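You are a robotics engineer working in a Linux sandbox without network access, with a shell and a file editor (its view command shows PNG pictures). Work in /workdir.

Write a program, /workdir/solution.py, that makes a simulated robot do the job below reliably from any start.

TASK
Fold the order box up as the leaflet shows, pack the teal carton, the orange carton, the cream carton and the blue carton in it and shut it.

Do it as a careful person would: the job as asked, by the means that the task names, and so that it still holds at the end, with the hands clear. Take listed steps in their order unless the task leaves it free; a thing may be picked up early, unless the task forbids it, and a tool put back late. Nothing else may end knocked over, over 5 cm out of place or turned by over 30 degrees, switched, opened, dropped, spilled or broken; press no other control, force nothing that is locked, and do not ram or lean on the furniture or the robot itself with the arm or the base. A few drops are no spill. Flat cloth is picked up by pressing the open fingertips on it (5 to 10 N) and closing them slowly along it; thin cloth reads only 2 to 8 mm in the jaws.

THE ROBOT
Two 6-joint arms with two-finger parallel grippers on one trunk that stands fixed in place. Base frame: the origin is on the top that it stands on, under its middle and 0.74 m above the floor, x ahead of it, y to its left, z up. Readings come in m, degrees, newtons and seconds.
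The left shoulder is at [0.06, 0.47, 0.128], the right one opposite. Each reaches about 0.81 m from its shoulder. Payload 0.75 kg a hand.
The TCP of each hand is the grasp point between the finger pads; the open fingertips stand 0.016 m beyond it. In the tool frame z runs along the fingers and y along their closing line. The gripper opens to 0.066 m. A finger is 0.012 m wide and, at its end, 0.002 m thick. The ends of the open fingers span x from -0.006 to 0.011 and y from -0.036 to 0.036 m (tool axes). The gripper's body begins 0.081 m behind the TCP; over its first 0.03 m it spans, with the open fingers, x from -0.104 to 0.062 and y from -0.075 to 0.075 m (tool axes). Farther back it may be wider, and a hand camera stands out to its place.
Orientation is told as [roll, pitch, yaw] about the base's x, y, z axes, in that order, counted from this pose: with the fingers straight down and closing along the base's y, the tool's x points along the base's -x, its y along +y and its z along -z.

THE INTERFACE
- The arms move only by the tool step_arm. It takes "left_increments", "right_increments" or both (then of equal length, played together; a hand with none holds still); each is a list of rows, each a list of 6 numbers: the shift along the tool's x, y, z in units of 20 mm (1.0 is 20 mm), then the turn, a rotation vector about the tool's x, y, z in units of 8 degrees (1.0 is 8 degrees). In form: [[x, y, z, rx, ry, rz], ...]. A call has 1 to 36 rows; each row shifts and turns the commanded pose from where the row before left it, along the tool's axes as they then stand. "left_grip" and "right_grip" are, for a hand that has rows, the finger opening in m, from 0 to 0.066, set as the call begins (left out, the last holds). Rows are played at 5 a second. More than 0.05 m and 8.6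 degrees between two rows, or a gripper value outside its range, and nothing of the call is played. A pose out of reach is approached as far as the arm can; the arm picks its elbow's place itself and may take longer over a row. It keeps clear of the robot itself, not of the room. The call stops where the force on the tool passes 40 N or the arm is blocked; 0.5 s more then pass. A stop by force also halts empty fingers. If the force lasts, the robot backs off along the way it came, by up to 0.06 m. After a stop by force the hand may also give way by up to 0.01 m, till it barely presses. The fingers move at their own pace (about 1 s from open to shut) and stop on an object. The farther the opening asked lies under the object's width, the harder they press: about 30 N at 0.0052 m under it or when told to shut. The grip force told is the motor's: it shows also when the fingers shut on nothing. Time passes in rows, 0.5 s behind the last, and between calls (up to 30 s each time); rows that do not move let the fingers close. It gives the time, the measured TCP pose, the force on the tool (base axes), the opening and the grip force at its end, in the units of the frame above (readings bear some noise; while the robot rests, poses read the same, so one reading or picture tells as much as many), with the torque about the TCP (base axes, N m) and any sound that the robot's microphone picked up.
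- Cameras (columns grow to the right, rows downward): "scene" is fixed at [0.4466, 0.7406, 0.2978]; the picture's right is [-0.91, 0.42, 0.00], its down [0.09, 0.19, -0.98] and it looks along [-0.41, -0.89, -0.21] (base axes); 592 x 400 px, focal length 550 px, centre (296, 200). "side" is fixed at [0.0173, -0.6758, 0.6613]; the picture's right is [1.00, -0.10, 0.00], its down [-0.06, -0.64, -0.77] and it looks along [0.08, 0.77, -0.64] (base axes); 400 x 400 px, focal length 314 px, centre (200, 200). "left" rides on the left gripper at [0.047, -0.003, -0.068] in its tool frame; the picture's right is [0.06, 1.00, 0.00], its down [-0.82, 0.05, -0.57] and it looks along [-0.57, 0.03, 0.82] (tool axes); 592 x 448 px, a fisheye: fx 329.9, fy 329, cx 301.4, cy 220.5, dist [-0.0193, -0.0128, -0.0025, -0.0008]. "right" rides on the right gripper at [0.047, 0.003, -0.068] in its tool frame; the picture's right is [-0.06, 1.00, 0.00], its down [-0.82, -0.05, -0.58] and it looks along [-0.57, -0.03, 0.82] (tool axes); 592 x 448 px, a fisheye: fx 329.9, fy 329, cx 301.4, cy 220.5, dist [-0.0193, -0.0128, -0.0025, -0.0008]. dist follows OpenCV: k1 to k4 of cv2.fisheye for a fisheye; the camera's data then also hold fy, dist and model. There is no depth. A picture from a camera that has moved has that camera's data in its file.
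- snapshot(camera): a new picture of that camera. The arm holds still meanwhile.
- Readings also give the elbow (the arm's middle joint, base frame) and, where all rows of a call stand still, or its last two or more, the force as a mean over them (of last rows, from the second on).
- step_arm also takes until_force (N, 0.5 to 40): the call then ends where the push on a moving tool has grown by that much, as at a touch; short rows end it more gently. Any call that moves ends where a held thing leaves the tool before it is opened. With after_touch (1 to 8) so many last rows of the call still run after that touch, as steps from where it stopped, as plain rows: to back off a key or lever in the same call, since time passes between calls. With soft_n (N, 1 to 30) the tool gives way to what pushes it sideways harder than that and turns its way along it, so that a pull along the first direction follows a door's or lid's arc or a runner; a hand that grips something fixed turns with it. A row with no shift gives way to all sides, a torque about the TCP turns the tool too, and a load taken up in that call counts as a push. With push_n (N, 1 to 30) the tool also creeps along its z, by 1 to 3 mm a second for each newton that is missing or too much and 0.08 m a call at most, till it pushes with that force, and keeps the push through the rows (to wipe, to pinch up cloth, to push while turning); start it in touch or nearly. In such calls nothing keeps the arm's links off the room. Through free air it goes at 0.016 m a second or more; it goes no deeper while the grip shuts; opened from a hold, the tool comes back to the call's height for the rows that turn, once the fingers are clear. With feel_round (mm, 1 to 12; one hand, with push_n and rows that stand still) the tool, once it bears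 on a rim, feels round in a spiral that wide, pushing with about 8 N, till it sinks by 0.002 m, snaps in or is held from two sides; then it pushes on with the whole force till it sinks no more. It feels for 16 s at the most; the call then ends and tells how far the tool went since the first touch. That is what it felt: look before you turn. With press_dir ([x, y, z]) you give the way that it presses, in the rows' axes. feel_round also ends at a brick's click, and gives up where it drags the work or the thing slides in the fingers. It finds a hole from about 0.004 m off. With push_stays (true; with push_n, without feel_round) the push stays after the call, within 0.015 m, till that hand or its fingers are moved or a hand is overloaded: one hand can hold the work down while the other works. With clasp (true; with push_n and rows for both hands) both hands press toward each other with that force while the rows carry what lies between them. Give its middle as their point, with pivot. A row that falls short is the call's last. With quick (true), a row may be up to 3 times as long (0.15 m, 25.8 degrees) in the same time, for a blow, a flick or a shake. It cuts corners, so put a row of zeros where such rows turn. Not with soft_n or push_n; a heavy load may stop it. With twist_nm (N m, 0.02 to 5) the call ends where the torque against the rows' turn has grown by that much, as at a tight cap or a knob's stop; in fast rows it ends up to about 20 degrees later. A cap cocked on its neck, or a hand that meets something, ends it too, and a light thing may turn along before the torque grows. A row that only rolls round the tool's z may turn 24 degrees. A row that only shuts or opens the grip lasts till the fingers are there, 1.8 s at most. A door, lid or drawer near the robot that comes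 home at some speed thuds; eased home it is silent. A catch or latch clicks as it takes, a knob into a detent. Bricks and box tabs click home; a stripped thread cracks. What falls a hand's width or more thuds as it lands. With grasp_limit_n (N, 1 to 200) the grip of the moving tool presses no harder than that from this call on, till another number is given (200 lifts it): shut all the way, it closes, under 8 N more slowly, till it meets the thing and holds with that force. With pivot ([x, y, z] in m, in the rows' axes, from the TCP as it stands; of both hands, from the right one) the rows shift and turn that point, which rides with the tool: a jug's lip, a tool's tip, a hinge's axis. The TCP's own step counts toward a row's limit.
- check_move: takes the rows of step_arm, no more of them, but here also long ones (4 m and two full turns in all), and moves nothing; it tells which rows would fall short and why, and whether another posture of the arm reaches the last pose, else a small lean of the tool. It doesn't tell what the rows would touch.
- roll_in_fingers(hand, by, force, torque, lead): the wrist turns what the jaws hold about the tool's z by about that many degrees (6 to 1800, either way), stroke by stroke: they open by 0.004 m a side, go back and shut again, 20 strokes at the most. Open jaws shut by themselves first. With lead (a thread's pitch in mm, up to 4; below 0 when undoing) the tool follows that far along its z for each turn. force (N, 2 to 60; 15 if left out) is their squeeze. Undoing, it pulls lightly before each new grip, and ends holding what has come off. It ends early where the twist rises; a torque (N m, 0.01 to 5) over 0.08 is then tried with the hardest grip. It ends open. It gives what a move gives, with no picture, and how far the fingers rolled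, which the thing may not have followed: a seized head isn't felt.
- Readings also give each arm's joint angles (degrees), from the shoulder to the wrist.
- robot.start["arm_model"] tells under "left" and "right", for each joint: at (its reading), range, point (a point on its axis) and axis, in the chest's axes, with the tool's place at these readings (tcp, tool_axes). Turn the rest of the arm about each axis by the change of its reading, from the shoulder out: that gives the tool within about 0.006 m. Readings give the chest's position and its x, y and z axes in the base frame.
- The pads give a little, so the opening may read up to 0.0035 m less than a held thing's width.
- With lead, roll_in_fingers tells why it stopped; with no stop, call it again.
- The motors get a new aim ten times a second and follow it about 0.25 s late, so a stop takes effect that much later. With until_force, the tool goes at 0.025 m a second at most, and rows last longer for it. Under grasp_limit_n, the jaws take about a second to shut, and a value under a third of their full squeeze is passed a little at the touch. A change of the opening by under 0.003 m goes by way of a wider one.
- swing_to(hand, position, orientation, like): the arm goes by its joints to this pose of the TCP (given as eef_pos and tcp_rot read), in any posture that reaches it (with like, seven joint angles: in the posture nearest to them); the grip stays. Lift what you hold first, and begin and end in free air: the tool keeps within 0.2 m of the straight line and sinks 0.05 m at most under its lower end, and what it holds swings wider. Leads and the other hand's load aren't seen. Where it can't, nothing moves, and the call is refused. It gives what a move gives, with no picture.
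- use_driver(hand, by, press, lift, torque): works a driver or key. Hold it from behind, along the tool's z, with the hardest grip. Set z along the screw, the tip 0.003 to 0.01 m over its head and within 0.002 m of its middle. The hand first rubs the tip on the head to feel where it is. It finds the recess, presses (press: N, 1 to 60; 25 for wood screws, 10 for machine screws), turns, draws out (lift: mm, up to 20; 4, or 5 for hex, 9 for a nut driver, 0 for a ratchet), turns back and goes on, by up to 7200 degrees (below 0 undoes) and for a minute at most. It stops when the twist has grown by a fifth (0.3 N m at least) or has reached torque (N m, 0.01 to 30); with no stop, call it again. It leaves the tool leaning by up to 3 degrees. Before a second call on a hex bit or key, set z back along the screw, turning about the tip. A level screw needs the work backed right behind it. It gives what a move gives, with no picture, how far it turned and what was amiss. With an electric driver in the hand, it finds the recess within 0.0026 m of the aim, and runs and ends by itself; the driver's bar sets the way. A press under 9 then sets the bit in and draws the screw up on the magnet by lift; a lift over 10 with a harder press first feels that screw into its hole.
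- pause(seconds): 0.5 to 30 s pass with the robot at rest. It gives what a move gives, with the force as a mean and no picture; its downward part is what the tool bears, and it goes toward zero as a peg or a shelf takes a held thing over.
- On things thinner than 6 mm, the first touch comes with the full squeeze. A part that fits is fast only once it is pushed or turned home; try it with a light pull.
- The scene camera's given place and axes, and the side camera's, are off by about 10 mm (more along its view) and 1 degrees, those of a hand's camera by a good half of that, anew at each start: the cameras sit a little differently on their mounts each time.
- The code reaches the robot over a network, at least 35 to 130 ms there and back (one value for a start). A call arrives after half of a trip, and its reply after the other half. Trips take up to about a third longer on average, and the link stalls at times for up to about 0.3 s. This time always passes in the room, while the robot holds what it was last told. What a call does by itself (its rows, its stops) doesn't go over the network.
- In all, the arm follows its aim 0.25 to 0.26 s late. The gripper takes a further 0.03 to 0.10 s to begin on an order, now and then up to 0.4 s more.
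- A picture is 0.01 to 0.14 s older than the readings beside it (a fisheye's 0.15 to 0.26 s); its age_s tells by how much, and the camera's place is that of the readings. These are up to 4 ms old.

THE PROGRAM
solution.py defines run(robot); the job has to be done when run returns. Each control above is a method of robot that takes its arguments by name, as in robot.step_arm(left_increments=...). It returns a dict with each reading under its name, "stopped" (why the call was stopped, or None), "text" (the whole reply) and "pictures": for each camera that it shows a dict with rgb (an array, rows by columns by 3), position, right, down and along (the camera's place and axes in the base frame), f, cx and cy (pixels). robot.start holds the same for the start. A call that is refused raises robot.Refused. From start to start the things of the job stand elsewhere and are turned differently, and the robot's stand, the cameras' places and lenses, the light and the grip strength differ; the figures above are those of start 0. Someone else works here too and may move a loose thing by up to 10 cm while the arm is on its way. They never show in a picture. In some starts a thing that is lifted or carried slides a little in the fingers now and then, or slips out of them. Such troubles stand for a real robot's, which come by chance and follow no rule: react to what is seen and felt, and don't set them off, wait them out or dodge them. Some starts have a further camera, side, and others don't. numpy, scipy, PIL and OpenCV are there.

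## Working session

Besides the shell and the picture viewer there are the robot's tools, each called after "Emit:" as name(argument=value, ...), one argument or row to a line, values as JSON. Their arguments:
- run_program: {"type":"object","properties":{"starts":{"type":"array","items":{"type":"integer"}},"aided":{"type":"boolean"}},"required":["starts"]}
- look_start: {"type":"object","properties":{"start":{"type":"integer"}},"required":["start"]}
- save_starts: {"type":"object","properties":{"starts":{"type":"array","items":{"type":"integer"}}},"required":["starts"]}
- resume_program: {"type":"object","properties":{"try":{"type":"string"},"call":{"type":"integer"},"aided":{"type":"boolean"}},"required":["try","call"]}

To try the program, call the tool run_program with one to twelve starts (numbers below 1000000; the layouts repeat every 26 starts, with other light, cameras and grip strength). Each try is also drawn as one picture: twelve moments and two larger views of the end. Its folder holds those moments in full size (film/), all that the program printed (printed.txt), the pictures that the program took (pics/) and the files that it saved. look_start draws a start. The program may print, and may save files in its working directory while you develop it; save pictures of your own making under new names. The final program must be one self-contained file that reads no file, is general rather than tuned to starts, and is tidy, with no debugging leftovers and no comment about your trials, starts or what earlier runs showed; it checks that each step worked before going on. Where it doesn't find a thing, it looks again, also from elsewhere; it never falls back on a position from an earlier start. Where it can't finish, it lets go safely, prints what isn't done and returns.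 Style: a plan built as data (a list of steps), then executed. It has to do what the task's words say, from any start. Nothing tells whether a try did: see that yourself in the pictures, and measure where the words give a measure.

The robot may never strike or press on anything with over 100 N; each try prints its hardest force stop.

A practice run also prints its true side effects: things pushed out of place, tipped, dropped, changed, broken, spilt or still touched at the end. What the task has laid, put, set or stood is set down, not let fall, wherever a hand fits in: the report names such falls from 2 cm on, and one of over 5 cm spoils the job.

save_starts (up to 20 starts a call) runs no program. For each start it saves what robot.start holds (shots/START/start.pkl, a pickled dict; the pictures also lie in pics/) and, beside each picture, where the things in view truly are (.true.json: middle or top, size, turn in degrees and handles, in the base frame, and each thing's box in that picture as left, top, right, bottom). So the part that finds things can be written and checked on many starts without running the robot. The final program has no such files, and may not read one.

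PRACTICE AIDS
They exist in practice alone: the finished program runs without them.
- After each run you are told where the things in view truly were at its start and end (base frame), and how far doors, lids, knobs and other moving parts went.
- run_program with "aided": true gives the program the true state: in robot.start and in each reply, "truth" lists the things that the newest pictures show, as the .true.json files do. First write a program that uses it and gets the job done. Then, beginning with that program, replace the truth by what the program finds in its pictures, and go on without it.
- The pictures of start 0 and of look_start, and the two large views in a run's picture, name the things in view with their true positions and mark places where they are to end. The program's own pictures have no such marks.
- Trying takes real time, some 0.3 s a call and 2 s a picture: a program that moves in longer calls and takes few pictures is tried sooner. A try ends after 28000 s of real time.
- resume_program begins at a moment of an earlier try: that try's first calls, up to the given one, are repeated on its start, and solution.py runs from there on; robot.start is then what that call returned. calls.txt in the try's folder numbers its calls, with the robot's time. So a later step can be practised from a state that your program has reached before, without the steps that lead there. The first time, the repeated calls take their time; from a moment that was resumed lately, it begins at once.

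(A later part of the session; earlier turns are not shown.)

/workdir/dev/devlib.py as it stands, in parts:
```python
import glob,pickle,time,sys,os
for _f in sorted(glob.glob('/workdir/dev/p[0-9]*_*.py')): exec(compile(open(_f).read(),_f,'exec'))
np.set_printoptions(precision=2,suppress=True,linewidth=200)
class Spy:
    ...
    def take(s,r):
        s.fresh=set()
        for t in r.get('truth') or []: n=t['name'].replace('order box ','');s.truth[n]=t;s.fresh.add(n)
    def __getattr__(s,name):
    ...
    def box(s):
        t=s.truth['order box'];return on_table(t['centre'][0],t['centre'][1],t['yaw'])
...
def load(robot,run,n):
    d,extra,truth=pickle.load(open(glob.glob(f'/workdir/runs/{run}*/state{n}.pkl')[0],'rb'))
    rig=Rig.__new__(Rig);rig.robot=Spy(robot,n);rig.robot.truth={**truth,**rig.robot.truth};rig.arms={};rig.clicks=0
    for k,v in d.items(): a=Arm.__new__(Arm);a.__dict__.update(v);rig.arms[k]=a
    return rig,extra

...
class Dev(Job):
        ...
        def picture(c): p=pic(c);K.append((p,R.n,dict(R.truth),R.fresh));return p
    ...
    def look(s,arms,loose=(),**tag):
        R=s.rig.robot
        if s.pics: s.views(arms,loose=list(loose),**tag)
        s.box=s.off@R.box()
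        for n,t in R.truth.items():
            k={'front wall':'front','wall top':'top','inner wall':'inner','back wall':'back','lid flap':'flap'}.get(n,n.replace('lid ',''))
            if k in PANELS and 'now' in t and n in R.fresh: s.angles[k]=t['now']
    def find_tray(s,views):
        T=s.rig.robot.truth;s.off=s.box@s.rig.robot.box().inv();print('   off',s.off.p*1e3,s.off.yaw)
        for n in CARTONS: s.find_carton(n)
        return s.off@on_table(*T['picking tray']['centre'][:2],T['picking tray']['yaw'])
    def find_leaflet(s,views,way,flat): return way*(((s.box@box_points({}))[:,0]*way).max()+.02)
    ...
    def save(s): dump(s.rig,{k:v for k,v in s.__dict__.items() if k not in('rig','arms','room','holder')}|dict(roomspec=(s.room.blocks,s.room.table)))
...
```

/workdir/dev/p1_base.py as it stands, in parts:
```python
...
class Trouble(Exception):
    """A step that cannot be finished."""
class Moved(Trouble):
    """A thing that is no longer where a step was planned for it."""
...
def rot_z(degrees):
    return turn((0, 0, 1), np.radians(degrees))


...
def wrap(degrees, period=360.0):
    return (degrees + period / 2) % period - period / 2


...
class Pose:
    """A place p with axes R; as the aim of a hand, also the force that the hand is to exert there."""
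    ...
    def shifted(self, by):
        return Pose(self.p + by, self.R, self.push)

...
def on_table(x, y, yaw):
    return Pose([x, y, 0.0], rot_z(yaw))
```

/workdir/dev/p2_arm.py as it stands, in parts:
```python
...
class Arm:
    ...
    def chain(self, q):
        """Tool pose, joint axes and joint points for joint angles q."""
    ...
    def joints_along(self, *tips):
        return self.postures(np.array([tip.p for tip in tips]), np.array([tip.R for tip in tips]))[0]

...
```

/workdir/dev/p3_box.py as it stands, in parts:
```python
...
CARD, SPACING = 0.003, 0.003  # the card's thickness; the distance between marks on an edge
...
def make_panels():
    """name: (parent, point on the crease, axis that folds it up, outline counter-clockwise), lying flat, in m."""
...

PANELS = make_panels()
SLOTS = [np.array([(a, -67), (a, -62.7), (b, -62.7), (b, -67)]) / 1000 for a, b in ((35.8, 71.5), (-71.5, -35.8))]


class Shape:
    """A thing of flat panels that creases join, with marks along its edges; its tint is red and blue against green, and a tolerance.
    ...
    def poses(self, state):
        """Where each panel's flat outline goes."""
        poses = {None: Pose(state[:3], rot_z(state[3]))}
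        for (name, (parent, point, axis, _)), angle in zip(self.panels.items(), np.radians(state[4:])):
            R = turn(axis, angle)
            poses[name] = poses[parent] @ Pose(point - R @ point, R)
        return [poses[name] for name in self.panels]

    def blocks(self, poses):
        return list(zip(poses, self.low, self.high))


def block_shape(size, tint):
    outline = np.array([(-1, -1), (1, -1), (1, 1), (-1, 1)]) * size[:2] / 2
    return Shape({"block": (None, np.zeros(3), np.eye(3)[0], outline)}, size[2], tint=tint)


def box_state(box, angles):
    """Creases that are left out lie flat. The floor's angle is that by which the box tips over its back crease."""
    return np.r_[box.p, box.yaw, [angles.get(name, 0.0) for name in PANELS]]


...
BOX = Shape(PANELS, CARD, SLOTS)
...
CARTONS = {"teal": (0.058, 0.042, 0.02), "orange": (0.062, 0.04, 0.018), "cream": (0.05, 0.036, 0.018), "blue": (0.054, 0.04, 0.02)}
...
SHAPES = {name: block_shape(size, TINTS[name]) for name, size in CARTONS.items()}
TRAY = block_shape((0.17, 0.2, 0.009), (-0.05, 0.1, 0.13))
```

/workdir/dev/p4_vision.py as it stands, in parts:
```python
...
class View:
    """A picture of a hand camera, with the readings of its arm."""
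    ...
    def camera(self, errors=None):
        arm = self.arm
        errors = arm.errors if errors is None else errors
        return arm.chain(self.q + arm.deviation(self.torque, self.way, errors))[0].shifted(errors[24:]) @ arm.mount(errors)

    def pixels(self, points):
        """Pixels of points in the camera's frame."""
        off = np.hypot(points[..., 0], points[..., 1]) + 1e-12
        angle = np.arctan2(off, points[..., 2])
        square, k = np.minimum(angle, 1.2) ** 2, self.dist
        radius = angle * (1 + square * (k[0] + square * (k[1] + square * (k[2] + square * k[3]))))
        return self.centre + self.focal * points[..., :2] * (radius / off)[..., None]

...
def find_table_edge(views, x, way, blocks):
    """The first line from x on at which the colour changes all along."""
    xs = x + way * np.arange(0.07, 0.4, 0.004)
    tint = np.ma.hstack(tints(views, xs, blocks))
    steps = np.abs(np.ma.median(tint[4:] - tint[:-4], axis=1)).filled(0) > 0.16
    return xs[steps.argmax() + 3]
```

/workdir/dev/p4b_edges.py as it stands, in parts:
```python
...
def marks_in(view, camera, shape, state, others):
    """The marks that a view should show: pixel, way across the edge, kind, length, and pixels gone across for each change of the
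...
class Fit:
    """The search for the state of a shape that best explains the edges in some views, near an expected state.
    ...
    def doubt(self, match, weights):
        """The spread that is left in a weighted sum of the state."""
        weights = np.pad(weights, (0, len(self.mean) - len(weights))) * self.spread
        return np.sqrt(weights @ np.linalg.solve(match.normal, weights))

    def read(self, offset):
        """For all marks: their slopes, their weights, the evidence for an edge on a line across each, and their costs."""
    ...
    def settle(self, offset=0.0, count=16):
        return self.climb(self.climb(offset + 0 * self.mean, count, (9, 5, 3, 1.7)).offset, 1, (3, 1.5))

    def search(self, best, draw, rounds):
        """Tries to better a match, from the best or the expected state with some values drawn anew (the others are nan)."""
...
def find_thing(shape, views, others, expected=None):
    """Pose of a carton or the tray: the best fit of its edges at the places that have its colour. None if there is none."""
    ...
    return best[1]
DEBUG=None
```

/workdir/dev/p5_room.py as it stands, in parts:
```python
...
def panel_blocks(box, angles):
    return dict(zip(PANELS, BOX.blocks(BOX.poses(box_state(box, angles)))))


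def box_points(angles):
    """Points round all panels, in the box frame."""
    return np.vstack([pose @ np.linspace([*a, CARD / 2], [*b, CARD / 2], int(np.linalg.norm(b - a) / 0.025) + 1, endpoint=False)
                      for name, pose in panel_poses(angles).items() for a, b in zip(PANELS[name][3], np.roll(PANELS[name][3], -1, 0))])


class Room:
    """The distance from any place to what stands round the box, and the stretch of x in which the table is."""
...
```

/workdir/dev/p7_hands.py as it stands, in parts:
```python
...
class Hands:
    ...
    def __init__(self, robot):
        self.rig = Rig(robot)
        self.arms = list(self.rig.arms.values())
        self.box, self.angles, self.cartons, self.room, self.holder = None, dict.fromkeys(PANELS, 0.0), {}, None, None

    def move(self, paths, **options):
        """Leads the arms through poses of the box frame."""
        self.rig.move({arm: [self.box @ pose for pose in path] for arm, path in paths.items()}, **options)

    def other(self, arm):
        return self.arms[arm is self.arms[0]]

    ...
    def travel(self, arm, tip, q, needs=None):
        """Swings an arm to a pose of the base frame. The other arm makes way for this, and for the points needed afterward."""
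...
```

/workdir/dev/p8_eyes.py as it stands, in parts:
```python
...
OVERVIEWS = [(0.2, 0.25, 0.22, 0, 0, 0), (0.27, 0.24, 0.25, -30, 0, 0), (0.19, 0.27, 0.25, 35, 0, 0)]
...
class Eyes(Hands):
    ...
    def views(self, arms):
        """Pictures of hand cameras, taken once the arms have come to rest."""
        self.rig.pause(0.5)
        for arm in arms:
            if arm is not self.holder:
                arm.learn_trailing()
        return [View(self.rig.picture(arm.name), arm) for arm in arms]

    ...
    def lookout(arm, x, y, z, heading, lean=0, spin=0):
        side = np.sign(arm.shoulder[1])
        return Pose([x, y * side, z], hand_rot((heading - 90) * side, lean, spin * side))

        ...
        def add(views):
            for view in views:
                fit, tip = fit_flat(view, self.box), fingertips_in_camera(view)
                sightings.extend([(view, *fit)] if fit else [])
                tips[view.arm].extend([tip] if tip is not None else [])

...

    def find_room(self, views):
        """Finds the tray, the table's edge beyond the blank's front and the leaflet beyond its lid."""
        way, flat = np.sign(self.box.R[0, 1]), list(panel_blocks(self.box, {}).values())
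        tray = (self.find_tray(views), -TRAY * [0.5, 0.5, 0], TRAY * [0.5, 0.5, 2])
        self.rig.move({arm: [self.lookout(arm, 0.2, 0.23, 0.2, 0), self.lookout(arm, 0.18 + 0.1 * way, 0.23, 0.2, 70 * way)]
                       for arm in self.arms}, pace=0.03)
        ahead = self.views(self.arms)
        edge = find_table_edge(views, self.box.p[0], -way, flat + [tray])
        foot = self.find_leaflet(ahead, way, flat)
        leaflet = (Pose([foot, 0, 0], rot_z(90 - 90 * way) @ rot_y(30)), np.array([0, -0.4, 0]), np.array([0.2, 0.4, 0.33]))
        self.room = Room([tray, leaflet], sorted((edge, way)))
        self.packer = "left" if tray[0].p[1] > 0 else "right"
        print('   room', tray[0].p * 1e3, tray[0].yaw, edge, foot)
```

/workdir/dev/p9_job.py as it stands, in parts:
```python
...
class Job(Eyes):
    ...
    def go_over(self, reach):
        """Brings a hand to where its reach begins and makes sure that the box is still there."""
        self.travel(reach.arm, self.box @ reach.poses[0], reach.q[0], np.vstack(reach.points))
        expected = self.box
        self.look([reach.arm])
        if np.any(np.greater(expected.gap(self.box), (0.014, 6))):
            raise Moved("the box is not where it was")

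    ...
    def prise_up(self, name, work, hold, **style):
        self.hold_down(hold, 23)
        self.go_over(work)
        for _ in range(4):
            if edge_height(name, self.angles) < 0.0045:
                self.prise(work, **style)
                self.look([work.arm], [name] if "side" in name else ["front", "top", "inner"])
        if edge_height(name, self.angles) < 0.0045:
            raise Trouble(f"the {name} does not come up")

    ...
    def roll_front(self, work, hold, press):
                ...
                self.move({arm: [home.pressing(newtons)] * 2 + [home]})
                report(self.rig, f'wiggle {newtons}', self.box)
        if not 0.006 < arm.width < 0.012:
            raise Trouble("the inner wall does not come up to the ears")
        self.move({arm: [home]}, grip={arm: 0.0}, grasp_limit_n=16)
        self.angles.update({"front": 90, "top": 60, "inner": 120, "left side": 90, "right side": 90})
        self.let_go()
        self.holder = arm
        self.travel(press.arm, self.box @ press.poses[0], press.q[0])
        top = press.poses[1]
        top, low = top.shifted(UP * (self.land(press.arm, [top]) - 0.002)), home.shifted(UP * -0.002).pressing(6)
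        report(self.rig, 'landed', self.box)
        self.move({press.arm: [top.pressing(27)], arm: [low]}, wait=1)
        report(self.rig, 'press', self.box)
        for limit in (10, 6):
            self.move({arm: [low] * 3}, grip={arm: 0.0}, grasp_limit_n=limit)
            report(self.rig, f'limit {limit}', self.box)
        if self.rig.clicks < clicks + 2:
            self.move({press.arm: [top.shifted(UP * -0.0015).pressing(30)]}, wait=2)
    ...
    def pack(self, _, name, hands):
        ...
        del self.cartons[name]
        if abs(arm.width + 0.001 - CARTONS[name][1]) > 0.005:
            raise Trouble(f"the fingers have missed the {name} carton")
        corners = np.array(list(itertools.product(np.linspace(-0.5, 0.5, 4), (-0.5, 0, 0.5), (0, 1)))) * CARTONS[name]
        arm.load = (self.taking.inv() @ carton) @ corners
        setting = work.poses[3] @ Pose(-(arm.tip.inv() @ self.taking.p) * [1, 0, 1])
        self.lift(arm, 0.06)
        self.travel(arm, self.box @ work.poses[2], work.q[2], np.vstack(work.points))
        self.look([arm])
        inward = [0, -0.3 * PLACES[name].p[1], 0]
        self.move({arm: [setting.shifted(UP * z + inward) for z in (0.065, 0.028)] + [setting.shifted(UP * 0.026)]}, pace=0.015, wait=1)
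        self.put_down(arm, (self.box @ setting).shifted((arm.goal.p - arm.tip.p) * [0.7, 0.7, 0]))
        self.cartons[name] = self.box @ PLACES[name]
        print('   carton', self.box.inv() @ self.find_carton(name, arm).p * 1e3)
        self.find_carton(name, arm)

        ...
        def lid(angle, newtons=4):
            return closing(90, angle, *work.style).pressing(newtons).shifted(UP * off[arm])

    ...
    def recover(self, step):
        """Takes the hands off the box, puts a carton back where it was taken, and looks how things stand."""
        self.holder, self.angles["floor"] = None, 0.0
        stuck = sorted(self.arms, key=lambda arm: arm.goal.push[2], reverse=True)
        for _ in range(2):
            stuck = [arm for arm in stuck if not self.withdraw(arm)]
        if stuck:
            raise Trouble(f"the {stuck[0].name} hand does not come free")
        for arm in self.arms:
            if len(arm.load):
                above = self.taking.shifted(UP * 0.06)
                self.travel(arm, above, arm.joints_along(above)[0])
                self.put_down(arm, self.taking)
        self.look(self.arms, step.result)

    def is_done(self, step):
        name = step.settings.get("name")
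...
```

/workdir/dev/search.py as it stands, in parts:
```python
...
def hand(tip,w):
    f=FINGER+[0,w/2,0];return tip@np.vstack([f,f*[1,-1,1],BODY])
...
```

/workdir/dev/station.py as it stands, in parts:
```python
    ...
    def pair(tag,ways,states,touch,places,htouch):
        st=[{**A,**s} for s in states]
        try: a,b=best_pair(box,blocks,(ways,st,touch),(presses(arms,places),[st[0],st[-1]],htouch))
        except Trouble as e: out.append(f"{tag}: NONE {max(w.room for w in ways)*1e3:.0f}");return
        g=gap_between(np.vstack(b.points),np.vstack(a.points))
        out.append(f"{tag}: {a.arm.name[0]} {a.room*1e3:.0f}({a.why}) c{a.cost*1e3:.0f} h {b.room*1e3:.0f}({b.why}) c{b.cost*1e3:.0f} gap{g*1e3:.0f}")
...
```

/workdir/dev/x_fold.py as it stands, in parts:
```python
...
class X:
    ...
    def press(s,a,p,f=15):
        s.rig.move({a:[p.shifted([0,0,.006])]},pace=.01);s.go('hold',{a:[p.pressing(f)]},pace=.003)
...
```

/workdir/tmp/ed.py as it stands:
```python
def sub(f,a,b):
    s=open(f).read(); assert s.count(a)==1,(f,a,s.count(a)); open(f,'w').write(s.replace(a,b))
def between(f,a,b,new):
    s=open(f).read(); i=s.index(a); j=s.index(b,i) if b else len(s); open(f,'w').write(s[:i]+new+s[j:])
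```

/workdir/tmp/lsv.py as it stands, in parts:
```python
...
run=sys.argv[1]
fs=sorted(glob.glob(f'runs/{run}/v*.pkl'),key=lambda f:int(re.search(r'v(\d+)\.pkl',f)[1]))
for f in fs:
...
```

View /workdir/tmp/a.png

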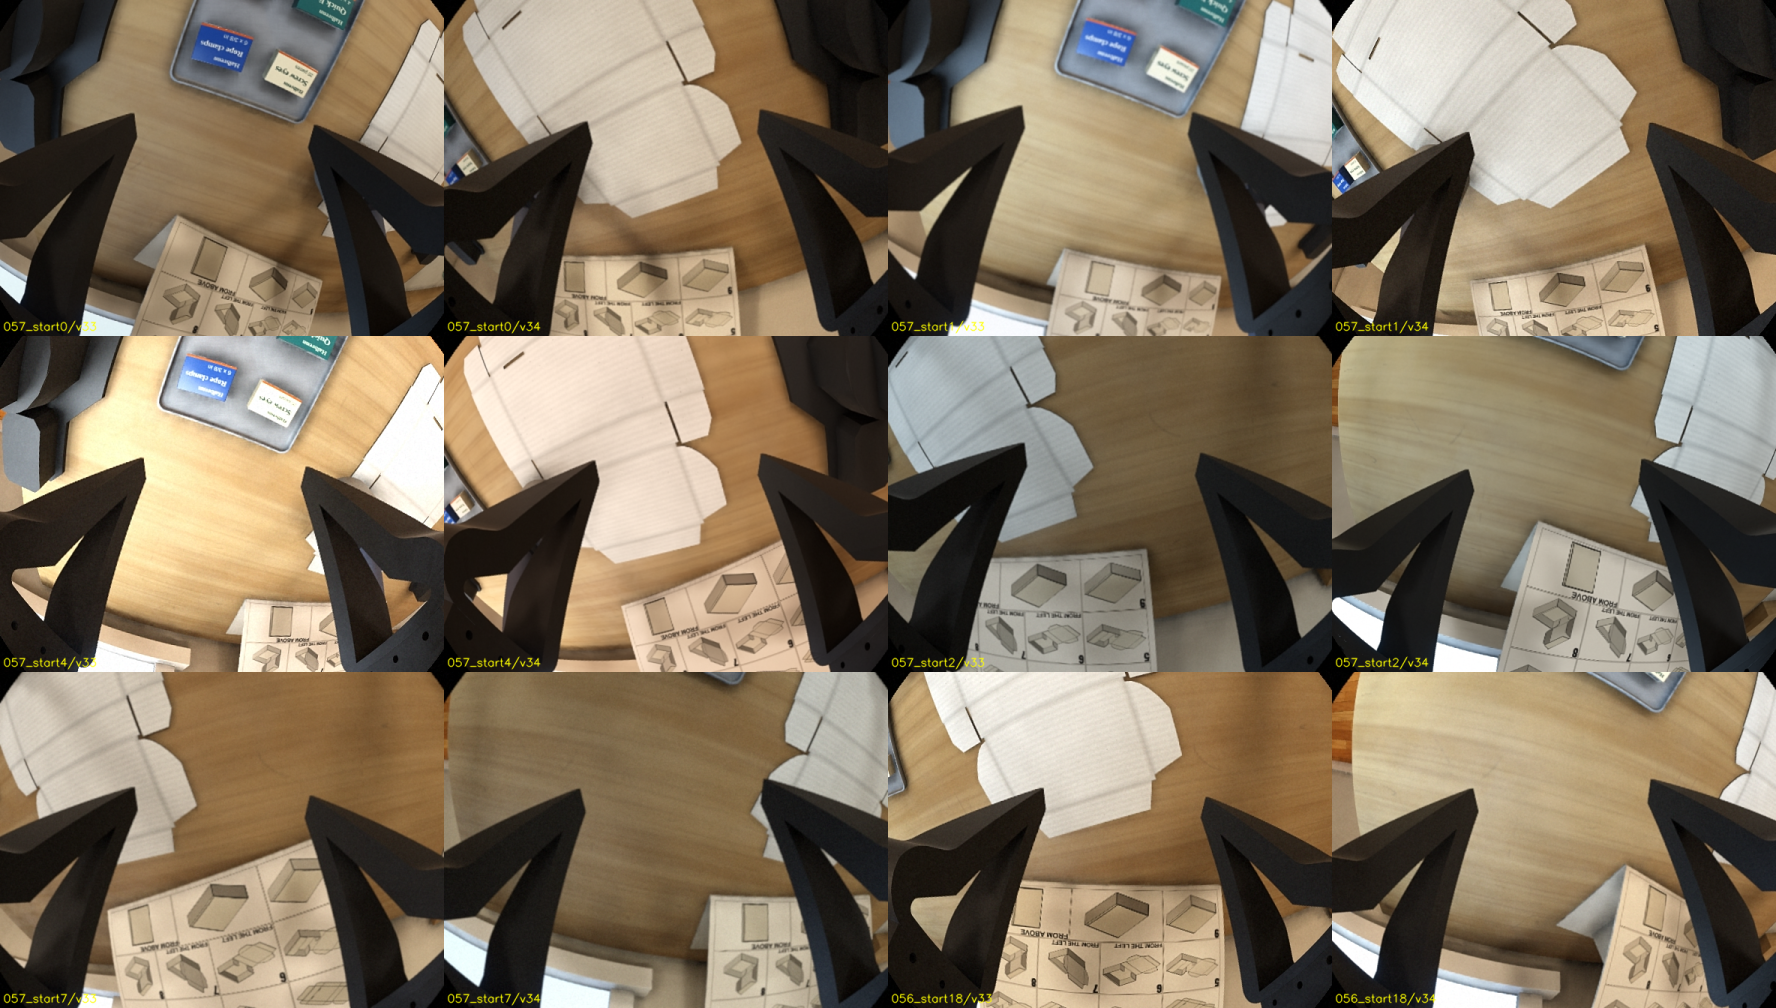

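```bash
cd /workdir; cat > tmp/p.py <<'E'
import sys;sys.path.insert(0,'tmp')
from ed import *
f='dev/p3_box.py'
between(f,'def block_shape','def box_state','''def block_shape(size, tint=None):
    """A block that tips over its near edge."""
    outline = np.array([(-1, -1), (1, -1), (1, 1), (-1, 1)]) * size[:2] / 2
    return Shape({"block": (None, np.r_[0, -size[1] / 2, 0], np.eye(3)[0], outline)}, size[2], tint=tint)


''')
s=open(f).read();open(f,'w').write(s+'LEAFLET = block_shape((0.42, 0.3, 0.001))\n')
f='dev/p4b_edges.py'
s=open(f).read()
s=s.replace('DEBUG=None\n','''

def find_leaflet(views, blank, way):
    """The block that the leaflet fills, beyond the blank in x; if it is not to be seen, a wall right behind the blank."""
    end = way * ((blank @ box_points({}))[:, 0] * way).max()
    state = np.array([end + way * 0.2, 0, 0, -90 * way, 60])
    fit = Fit(LEAFLET, views, state, [0.1, 0.15, 1e-5, 20, 10], list(panel_blocks(blank, {}).values()))
    match = fit.search(fit.settle(), lambda random: state + random.uniform(-1, 1, 5) * [0.1, 0.2, 0, 25, 10], 400)
    print('   leaflet', fit.state(match), match[:3])
    found = match.share > 1.3 and match.amount > 20
    pose, = LEAFLET.poses(fit.state(match) if found else state - [way * 0.04, 0, 0, 0, 0])
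    return pose, np.array([-0.22 if found else -0.4, -0.15, -0.2]), np.array([0.22 if found else 0.4, 0.17, 0.002])
DEBUG=None
''')
open(f,'w').write(s)
f='dev/p8_eyes.py'
sub(f,'View(self.rig.picture(arm.name), arm) for','View(self.rig.picture(arm.name), arm, self.other(arm)) for')
between(f,'    def find_room',None,'''    def find_room(self, views):
        """Finds the tray with the cartons, the table's edge beyond the blank's front and the leaflet beyond its lid."""
        way, flat = np.sign(self.box.R[0, 1]), list(panel_blocks(self.box, {}).values())
        self.rig.move({arm: [self.lookout(arm, 0.2, 0.23, 0.2, 0), self.lookout(arm, 0.18 + 0.1 * way, 0.23, 0.2, 70 * way)]
                       for arm in self.arms}, pace=0.03)
        ahead = self.views(self.arms)
        for more in itertools.chain([views + ahead], self.overviews()):
            tray = find_thing(TRAY, more, flat)
            if tray:
                break
        else:
            raise Trouble("the tray is not to be seen")
        tray = (tray, np.array([-0.087, -0.102, -CARD]), np.array([0.087, 0.102, 0.021]))
        edge = find_table_edge(views, self.box.p[0], -way, flat + [tray])
        self.room = Room([tray, find_leaflet(ahead, self.box, way)], sorted((edge, way)))
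        self.packer = "left" if tray[0].p[1] > 0 else "right"
        self.cartons = {name: pose for name, shape in SHAPES.items() if (pose := find_thing(shape, more, flat))}
        print('   room', tray[0].p * 1e3, tray[0].yaw, edge, list(self.cartons))

    def overviews(self, middle=0.0):
        """Views from one pair of lookouts after the other."""
        for overview in OVERVIEWS:
            for arm in sorted(self.arms, key=lambda each: -each.tip.p[2]):
                with contextlib.suppress(Trouble):
                    tip = self.lookout(arm, *overview).shifted([0, middle, 0])
                    self.travel(arm, tip, arm.joints_along(tip)[0])
                    self.rig.move({arm: [tip] * 4}, grip={} if len(arm.load) else {arm: OPEN})
            yield self.views(self.arms)

    def fit_box(self, views, loose, reach):
        """Fits the box to views. The loose creases may stand anyhow, and the box up to some distance from where it was."""
        state, floor = box_state(self.box, self.angles), 6 if self.angles["floor"] else 0.2
        spread = np.r_[0.004, 0.004, 1e-5, 1.5, floor, [15 if name in loose else 2 for name in CREASES]]
        free = np.r_[[False] * 5, [name in loose for name in CREASES]]
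        low, high = (np.r_[state[:5], [ends.get(name.split()[-1], usual) for name in CREASES]]
                     for ends, usual in (({"ear": -45}, -3), ({"top": 92, "inner": 125}, 100)))

        def draw(random):
            chance, drawn = random.random(len(state)), np.where(free, random.uniform(low, high), state + random.normal(0, 14, len(state)))
            drawn[(chance > np.where(free, 0.55, 0.1)) | (np.arange(len(state)) < 5)] = np.nan
            if chance[0] < (0.7 if reach > 0.02 else 0.25):
                drawn[:4] = state[:4] + random.uniform(-1, 1, 4) * [1, 1, 0, 300] * reach * random.uniform(0.3, 1)
            return drawn

        cartons = [block for name, pose in self.cartons.items() for block in SHAPES[name].blocks([pose])]
        fit = Fit(BOX, views, state, spread, cartons)
        match = fit.search(fit.settle(), draw, int(8 + 25 * min(len(loose), 4) + 3000 * max(reach - 0.015, 0)))
        return fit, match

    def take_over(self, fit, match):
        x, y, _, yaw, _, *angles = fit.state(match)
        self.box = on_table(x, y, yaw)
        self.angles.update(zip(CREASES, angles))

    def glance(self, arm, loose=()):
        """Looks at the box from where a hand is, for that hand. The holding hand goes on by what it has seen itself."""
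        fit, match = self.fit_box(self.views([arm]), loose, 0.012)
        if match.share < 0.9 and match.amount > 10:
            raise Moved("the box does not look as it should")
        self.kept = {} if arm is self.holder else {self.holder: self.kept.get(self.holder, self.box)}
        self.take_over(fit, match)

    def look(self, arms, loose=(), wanted=None):
        """Looks at the box from where the hands are, and from elsewhere if that leaves doubt or does not show the wanted angles."""
        views, wanted, self.kept = [], wanted or {}, {}
        sums = [np.r_[np.zeros(5), [name in names.split(" + ") for name in CREASES]] for names in wanted]
        for count, more in enumerate(itertools.chain([self.views(arms)], self.overviews(np.clip(self.box.p[1], -0.06, 0.06)))):
            views += more
            fit, match = self.fit_box(views, loose, 0.015)
            if match.share < 1.65:
                fit, match = max((fit, match), self.fit_box(views, loose, 0.05 + 0.06 * count), key=lambda pair: pair[1].score)
            clear = max(fit.doubt(match, np.eye(4)[i]) for i in (0, 1)) < 0.003 and all(fit.doubt(match, each) < 4 for each in sums)
            shown = all(fit.state(match) @ each >= least for each, least in zip(sums, wanted.values()))
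            print('   look', count, np.array(match[:3]), clear, shown)
            if (match.share > 1.55 and clear and (shown or count)) or (count and match.share > 1.55 - 0.2 * count and clear):
                return self.take_over(fit, match)
        raise Trouble("the box is not to be made out")

    def find_carton(self, name, arm=None):
        """Looks for a carton from where a hand is, and from elsewhere."""
        expected, views = self.cartons.pop(name, None), []
        others = [*panel_blocks(self.box, self.angles).values()]
        for more in itertools.chain([self.views([arm])] if arm else [], self.overviews()):
            views += more
            pose = find_thing(SHAPES[name], views, others, expected)
            if pose:
                self.cartons[name] = pose
                return pose
        raise Trouble(f"the {name} carton is not to be seen")
''')
sub('dev/p3_box.py','PANELS = make_panels()\n','PANELS = make_panels()\nCREASES = list(PANELS)[1:]\n')
f='dev/p7_hands.py'
sub(f,'''{}, None, None
''','''{}, None, None
        self.kept = {}  # for the holding hand, the box's pose as that hand has seen it
''')
sub(f,'self.rig.move({arm: [self.box @ pose for pose in path] for','self.rig.move({arm: [self.kept.get(arm, self.box) @ pose for pose in path] for')
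f='dev/p9_job.py'
sub(f,'self.look([reach.arm])','self.glance(reach.arm)')
sub(f,'self.look([work.arm], [name] if','self.glance(work.arm, [name] if')
sub(f,'        self.look([arm])\n','        self.glance(arm)\n')
sub(f,'''        self.travel(press.arm, self.box @ press.poses[0], press.q[0])
''','''        self.travel(press.arm, self.box @ press.poses[0], press.q[0])
        self.glance(press.arm, ["top", "inner"])
''')
sub(f,'''        self.look(self.arms, step.result)

''','''        self.look(self.arms, step.result, step.least)

''')
sub(f,'                    self.look(self.arms, step.result)','                    self.look(self.arms, step.result, step.least)')
sub(f,'''        print('   carton', self.box.inv() @ self.find_carton(name, arm).p * 1e3)
''','')
E
python3 tmp/p.py; cat > dev/vlib.py <<'E'
import sys;sys.path.insert(0,'/workdir/dev')
from devlib import *
import re
from PIL import Image
NAMES={'front wall':'front','wall top':'top','inner wall':'inner','back wall':'back','lid flap':'flap'}
def files(run): return sorted(glob.glob(f'/workdir/runs/{run}/v[0-9]*.pkl'),key=lambda f:(f.split('/')[-2],int(re.search(r'v(\d+)\.pkl',f)[1])))
def mkarm(d):
    a=Arm.__new__(Arm);a.__dict__.update(d);return a
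def loadv(f):
    d=pickle.load(open(f,'rb'));d['A']=mkarm(d['arm']);d['O']=mkarm(d['other']);d['f']=f.split('runs/')[1][:-4]
    T=d['truth'];off=d['off'] or Pose([0,0,0]);t=T.get('order box')
    if t: d['tbox']=off@on_table(*t['centre'][:2],t['yaw']);d['tilt']=t['tilt']
    ang=dict.fromkeys(PANELS,0.);d['stale']=set()
    for n,t in T.items():
        k=NAMES.get(n,n.replace('lid ',''))
        if k in PANELS and 'now' in t:
            ang[k]=t['now']
            if n not in d['fresh']: d['stale'].add(k)
    ang['floor']=d['angles'].get('floor',0) and d.get('tilt',0)
    d['tang']=ang
    d['tcart']={n:off@Pose(np.subtract(T[n+' carton']['centre'],[0,0,CARTONS[n][2]/2]),rot_z(T[n+' carton']['yaw'])) for n in CARTONS if n+' carton' in T}
    if 'picking tray' in T: d['ttray']=off@on_table(*T['picking tray']['centre'][:2],T['picking tray']['yaw'])
    return d
def prep(d): return View(d['pic'],d['A'],d['O'])
def sheet(imgs,cols=3,out='/workdir/tmp/a.png'):
    while len(imgs)%cols: imgs.append(np.zeros_like(imgs[0]))
    Image.fromarray(np.vstack([np.hstack(imgs[i:i+cols]) for i in range(0,len(imgs),cols)])).save(out)
def label(img,t): cv2.putText(img,t,(4,img.shape[0]-8),0,.5,(255,255,0),1,cv2.LINE_AA);return img
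def overlay(v,*things):
    img=v.rgb.copy();img[v.hidden>0]+=[30,0,0];img=img.clip(0,255).astype(np.uint8)
    for shape,x,c in things:
        for p in marks_in(v,v.camera(),shape,np.array(x,float),[])[0]: cv2.circle(img,tuple((p*16).astype(int).tolist()),12,c,-1,cv2.LINE_AA,4)
    return img
def looks(run):
    G=collections.OrderedDict()
    for f in files(run):
        d=loadv(f)
        if 'loose' in d: G.setdefault((f.split('/')[-2],d['group']),[]).append(d)
    return list(G.values())
def st(p): return [*p.p,p.yaw,0]
E
cat > tmp/e3.py <<'E'
import sys;sys.path.insert(0,'dev')
from vlib import *
import devlib
from multiprocessing import Pool
def one(run):
    D=[loadv(f) for f in files(run)[:22]];L=next(d for d in D if d['step']);S=[d for d in D if not d['step']]
    S=[S[0],S[1],S[-2],S[-1]];V=[]
    for d in S:
        d['O'].errors=(L['O'] if L['O'].name==d['O'].name else L['A']).errors if d in S[2:] else d['O'].errors
        v=prep(d);d['A'].errors=(L['A'] if L['A'].name==d['A'].name else L['O']).errors;V.append(v)
    flat=list(panel_blocks(L['box'],{}).values());o=run;way=np.sign(L['box'].R[0,1])
    for n,shape,t in [('tray',TRAY,L['ttray'])]+[(n,SHAPES[n],L['tcart'][n]) for n in CARTONS]:
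        devlib.DEBUG=G=[];t0=time.time();p=find_thing(shape,V,flat);G=np.array(G).reshape(-1,7)
        near=np.hypot(*(G[:,4:6]-t.p[:2]).T)<.012;right=near&(np.abs(wrap(G[:,6]-t.yaw,180))<10)
        b=lambda s:np.round(G[s][(G[s,0]*G[s,3]).argmax(),:4],1).tolist() if s.any() else None
        o+=f'\n   {n} '+(f'e{np.hypot(*(p.p-t.p)[:2])*1e3:.0f},{wrap(p.yaw-t.yaw,180):.0f}' if p else 'NONE')+f' {time.time()-t0:.1f}s right{b(right)} near{b(near&~right)} far{b(~near)}'
    t0=time.time();blk=find_leaflet(V[2:],L['box'],way);o+=f'\n   leaflet {time.time()-t0:.1f}s'
    P=blk[0];ims=[]
    for v in V[2:]:
        img=overlay(v)
        for a,b in((( -.21,-.15),(.21,-.15)),((-.21,-.15),(-.21,.15)),((.21,-.15),(.21,.15))):
            cv2.polylines(img,[v.pixels(v.camera().inv()@P@np.linspace([*a,0],[*b,0],20)).astype(np.int32)],False,(0,255,0),2)
        ims.append(cv2.resize(label(img,run),None,fx=.5,fy=.5,interpolation=cv2.INTER_AREA))
    return o,ims
if __name__=='__main__':
    runs=[r.split('/')[-1] for a in sys.argv[1:] for r in sorted(glob.glob('runs/'+a))]
    R=Pool(2).map(one,runs)
    for o,_ in R: print(o)
    sheet(sum([i for _,i in R],[]),6)
E
OMP_NUM_THREADS=1 python3 tmp/e3.py '057_*' 056_start3 056_start18 054_start13
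```

```text
multiprocessing.pool.RemoteTraceback: 
"""
Traceback (most recent call last):
  File "/workdir/tmp/e3.py", line 9, in one
    d['O'].errors=(L['O'] if L['O'].name==d['O'].name else L['A']).errors if d in S[2:] else d['O'].errors
                                                                             ^^^^^^^^^^
ValueError: The truth value of an array with more than one element is ambiguous. Use a.any() or a.all()
"""

The above exception was the direct cause of the following exception:

Traceback (most recent call last):
  File "/workdir/tmp/e3.py", line 27, in <module>
    R=Pool(2).map(one,runs)
ValueError: The truth value of an array with more than one element is ambiguous. Use a.any() or a.all()
```

View /workdir/tmp/a.png

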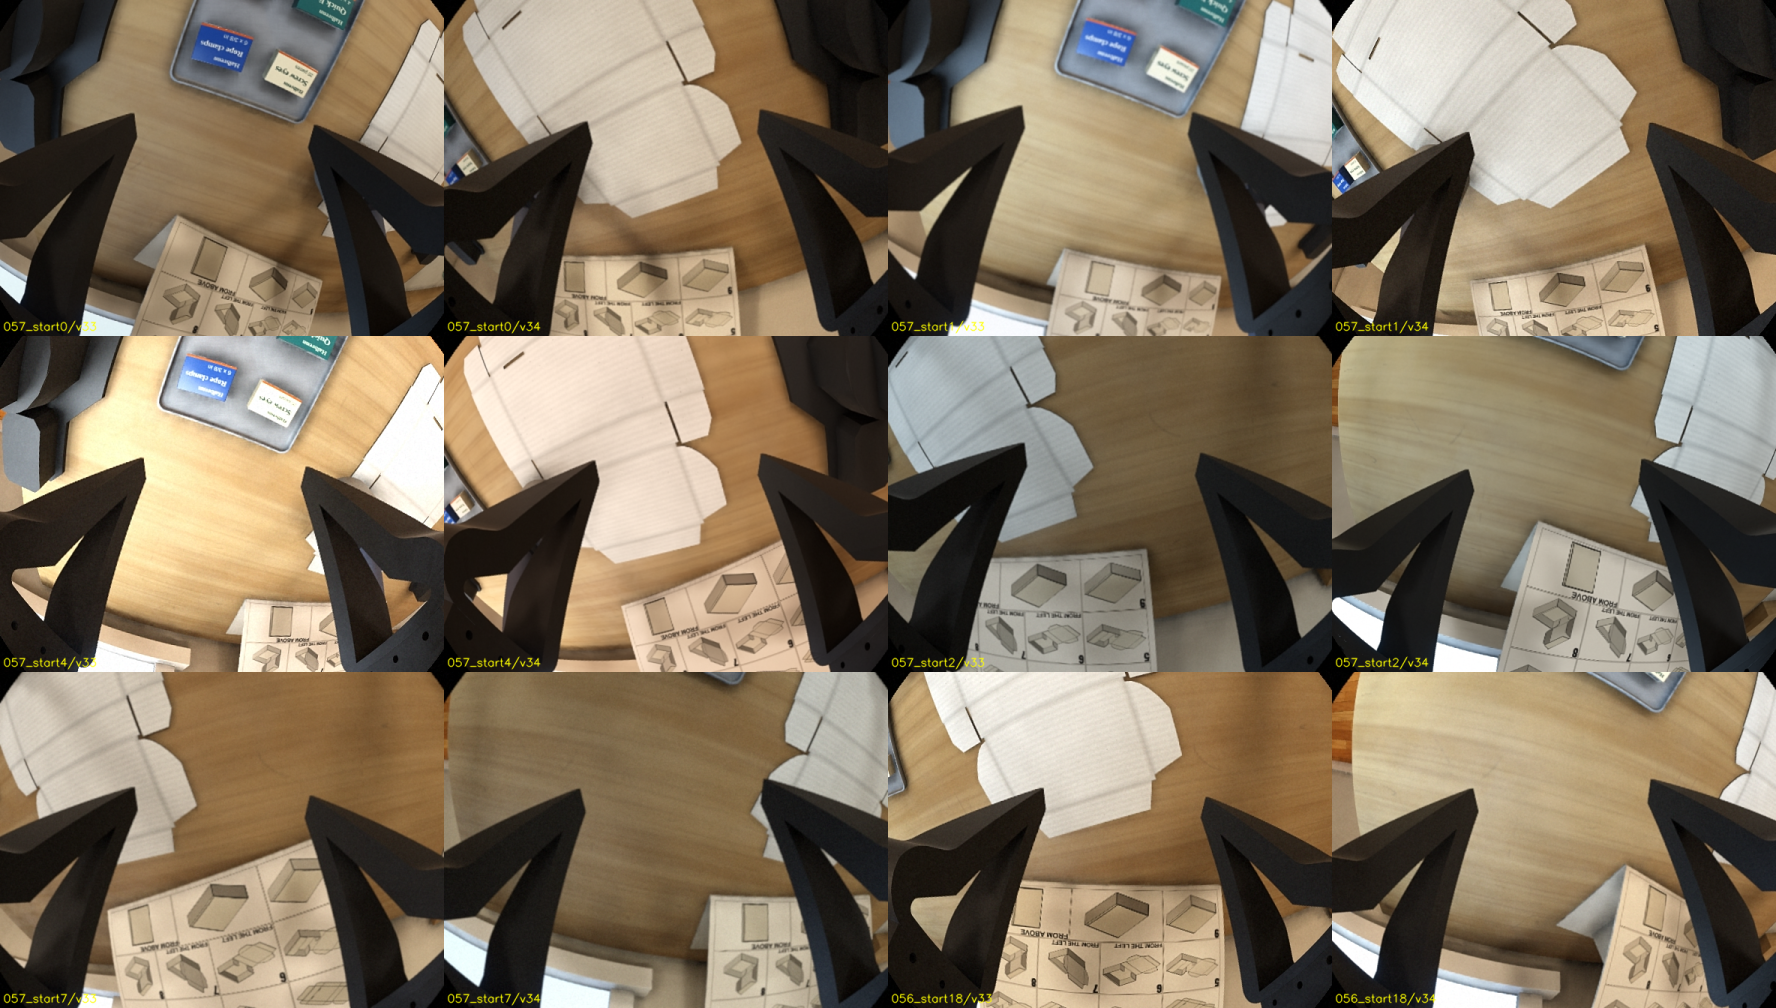

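```bash
cd /workdir; sed -i "/if d in S\[2:\]/d" tmp/e3.py; OMP_NUM_THREADS=1 python3 tmp/e3.py '057_*' 056_start3 056_start18 054_start13
```

```text
   leaflet [-0.38  0.04  0.   74.89 61.69] (np.float64(34.08571590313828), np.float32(2.0842125), np.float32(33.37298))
   leaflet [-0.44 -0.04  0.   89.98 62.16] (np.float64(36.64351739013536), np.float32(2.1185079), np.float32(34.448357))
   leaflet [   0.65    0.06   -0.   -108.95   59.17] (np.float64(24.57765408896808), np.float32(1.9426444), np.float32(27.169224))
   leaflet [   0.66    0.08   -0.   -108.11   59.63] (np.float64(24.55262012263711), np.float32(2.0342484), np.float32(24.723394))
   leaflet [  0.65  -0.02  -0.   -99.42  61.84] (np.float64(33.36346439362001), np.float32(2.0973377), np.float32(30.671297))
   leaflet [ -0.38  -0.2    0.   101.14  62.7 ] (np.float64(20.4495790368751), np.float32(2.210219), np.float32(21.16489))
   leaflet [  0.69   0.1    0.   -86.05  60.95] (np.float64(41.405611964809), np.float32(2.1880965), np.float32(35.7266))
   leaflet [  0.64   0.14   0.   -80.76  60.87] (np.float64(33.910118284866044), np.float32(2.3319347), np.float32(26.410465))
   leaflet [-0.4  -0.05  0.   71.01 58.43] (np.float64(21.95178045080546), np.float32(1.8184115), np.float32(28.243414))
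057_start0
   tray e2,-0 0.9s right[78.7, 2.1, 72.1, 0.6] near[-14.4, 0.8, 66.7, 0.6] far[28.7, 1.6, 64.8, 0.6]
   teal e2,0 0.5s right[21.6, 2.0, 23.6, 0.6] near[3.7, 1.2, 25.7, 0.6] far[5.4, 1.3, 23.6, 0.6]
   orange e2,-1 0.9s right[13.8, 2.2, 12.6, 0.6] near[3.4, 1.3, 13.5, 0.6] far[1.5, 1.3, 6.3, 0.6]
   cream e1,-1 0.9s right[17.0, 1.9, 20.3, 0.9] near[3.8, 1.2, 22.8, 0.8] far[-2.8, 0.6, 6.6, 0.0]
   blue e2,1 0.2s right[22.4, 2.1, 22.4, 0.7] near[4.4, 1.3, 22.2, 0.7] far[4.6, 1.3, 21.9, 0.5]
   leaflet 3.1s
057_start1
   tray e2,0 1.3s right[65.6, 2.0, 70.9, 0.6] near[-6.8, 0.9, 72.0, 0.6] far[23.5, 1.4, 69.3, 0.6]
   teal e3,1 0.8s right[21.3, 2.0, 23.5, 0.6] near[2.2, 1.1, 25.1, 0.6] far[6.5, 1.5, 13.0, 0.5]
   orange e2,0 0.9s right[12.4, 2.1, 12.3, 0.6] near[3.3, 1.3, 13.4, 0.6] far[2.6, 1.3, 8.2, 0.7]
   cream e1,-1 0.9s right[15.9, 1.9, 19.4, 0.6] near[5.7, 1.4, 20.2, 0.6] far[1.6, 1.2, 13.5, 0.6]
   blue e2,0 0.2s right[23.4, 2.1, 23.3, 0.6] near[5.0, 1.3, 22.9, 0.6] far[1.8, 1.6, 3.5, 0.3]
   leaflet 3.1s
057_start2
   tray e2,-1 1.0s right[49.7, 2.1, 46.8, 0.5] nearNone far[10.4, 1.2, 51.5, 0.6]
   teal e1,3 0.3s right[10.9, 1.8, 14.3, 0.6] near[3.2, 1.3, 12.6, 0.7] far[2.6, 1.2, 11.3, 0.7]
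   orange e2,-1 0.7s right[14.0, 2.1, 13.9, 0.6] near[6.4, 1.5, 14.4, 0.6] far[5.2, 1.5, 13.7, 0.6]
   cream e1,-1 0.8s right[13.1, 2.1, 12.4, 0.6] near[0.3, 1.0, 12.9, 0.6] far[2.5, 1.4, 10.3, 0.8]
   blue e3,-1 0.1s right[9.4, 1.9, 11.2, 0.6] near[3.5, 1.3, 11.7, 0.6] far[-1.0, 1.1, 12.5, 0.2]
   leaflet 2.8s
057_start4
   tray e2,1 0.6s right[78.0, 2.2, 69.2, 0.5] near[-18.2, 0.8, 70.6, 0.5] far[27.7, 1.5, 60.7, 0.4]
   teal e1,1 0.6s right[23.5, 2.1, 22.8, 0.6] near[5.6, 1.3, 21.8, 0.6] far[4.1, 1.9, 4.6, 0.6]
   orange e1,-0 0.9s right[13.4, 2.2, 12.3, 0.5] near[2.2, 1.2, 13.3, 0.6] far[6.7, 1.6, 12.3, 0.5]
   cream NONE 0.8s rightNone nearNone far[0.2, 1.1, 2.3, 0.5]
   blue NONE 0.2s right[9.4, 1.5, 23.3, 0.5] near[5.1, 1.3, 23.3, 0.5] far[0.8, 1.1, 22.8, 0.3]
   leaflet 3.0s
057_start6
   tray e2,1 1.0s right[60.6, 2.2, 55.5, 0.6] nearNone far[25.9, 1.5, 57.6, 0.6]
   teal e1,4 0.4s right[7.1, 1.8, 12.0, 0.5] near[4.4, 1.4, 14.1, 0.6] far[2.8, 2.0, 2.9, 0.7]
   orange e0,0 0.8s right[15.9, 2.2, 13.7, 0.6] near[6.9, 1.6, 13.7, 0.6] far[7.1, 1.6, 13.6, 0.6]
   cream e1,1 0.8s right[16.5, 2.2, 15.0, 0.8] near[1.1, 1.1, 15.0, 0.8] far[1.0, 1.4, 3.2, 0.6]
   blue e2,-1 0.1s right[9.8, 1.9, 11.7, 0.6] near[2.4, 1.3, 12.4, 0.6] far[1.1, 1.3, 13.8, 0.3]
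   leaflet 2.9s
057_start7
   tray e3,0 0.8s right[41.4, 2.1, 39.8, 0.5] nearNone far[33.6, 2.0, 37.0, 0.4]
   teal NONE 0.1s rightNone near[4.2, 1.3, 14.7, 0.5] far[5.0, 1.3, 16.7, 0.5]
   orange e2,0 0.7s right[11.3, 2.1, 11.3, 0.6] near[4.1, 1.3, 12.5, 0.6] far[5.1, 1.5, 10.8, 0.6]
   cream e4,-0 0.8s right[12.7, 2.1, 12.1, 0.8] near[1.9, 1.2, 13.4, 0.8] far[2.2, 1.2, 13.4, 0.8]
   blue e4,-1 0.1s right[8.2, 2.0, 8.3, 0.6] near[4.3, 1.5, 9.9, 0.5] far[6.7, 1.8, 10.0, 0.5]
   leaflet 3.0s
056_start3
   tray e2,0 0.8s right[40.3, 1.9, 44.8, 0.5] near[-15.4, 0.7, 48.2, 0.5] far[36.9, 1.9, 41.4, 0.5]
   teal e2,3 0.3s right[10.0, 1.7, 15.8, 0.6] near[4.6, 1.4, 16.0, 0.6] far[3.8, 1.7, 5.8, 0.5]
   orange e1,-1 0.8s right[11.0, 1.9, 13.4, 0.6] nearNone far[6.0, 1.5, 13.6, 0.5]
   cream e1,-1 0.7s right[13.1, 2.2, 11.7, 0.7] near[3.6, 1.4, 12.4, 0.7] far[2.9, 1.9, 3.2, 0.6]
   blue e1,2 0.1s right[7.3, 1.7, 10.5, 0.6] near[3.8, 1.4, 10.9, 0.6] far[1.9, 1.3, 13.1, 0.3]
   leaflet 2.9s
056_start18
   tray e1,-0 0.9s right[60.4, 2.1, 58.4, 0.6] nearNone far[6.0, 1.2, 60.0, 0.6]
   teal e5,1 0.5s right[7.5, 1.8, 10.5, 0.6] near[7.1, 1.7, 10.8, 0.6] far[4.1, 1.7, 7.2, 0.4]
   orange e2,0 0.8s right[12.7, 2.0, 13.5, 0.6] nearNone far[7.5, 1.6, 13.4, 0.5]
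   cream e0,-1 0.9s right[17.3, 2.1, 16.8, 0.8] near[1.0, 1.1, 19.0, 0.8] far[1.6, 1.5, 3.0, 0.6]
   blue e1,0 0.1s right[12.5, 2.1, 11.6, 0.7] near[3.8, 1.4, 12.4, 0.6] farNone
   leaflet 2.9s
054_start13
   tray e4,-0 1.6s right[82.6, 2.2, 76.3, 0.5] near[-9.4, 0.9, 72.4, 0.5] far[36.4, 1.6, 71.3, 0.5]
   teal e3,-1 0.5s right[25.3, 2.1, 24.8, 0.7] near[3.0, 1.2, 25.9, 0.6] far[3.7, 1.8, 4.9, 0.7]
   orange e3,-1 0.8s right[13.6, 2.1, 13.3, 0.6] near[6.4, 1.5, 14.0, 0.6] far[2.5, 1.2, 16.2, 0.5]
   cream e1,-2 0.8s right[26.4, 2.1, 25.1, 0.6] near[7.8, 1.3, 26.0, 0.6] far[-0.4, 1.0, 2.5, 0.6]
   blue e2,-1 0.2s right[26.7, 2.0, 27.6, 0.7] near[9.2, 1.4, 29.8, 0.6] far[1.3, 1.5, 2.5, 0.3]
   leaflet 2.8s
```

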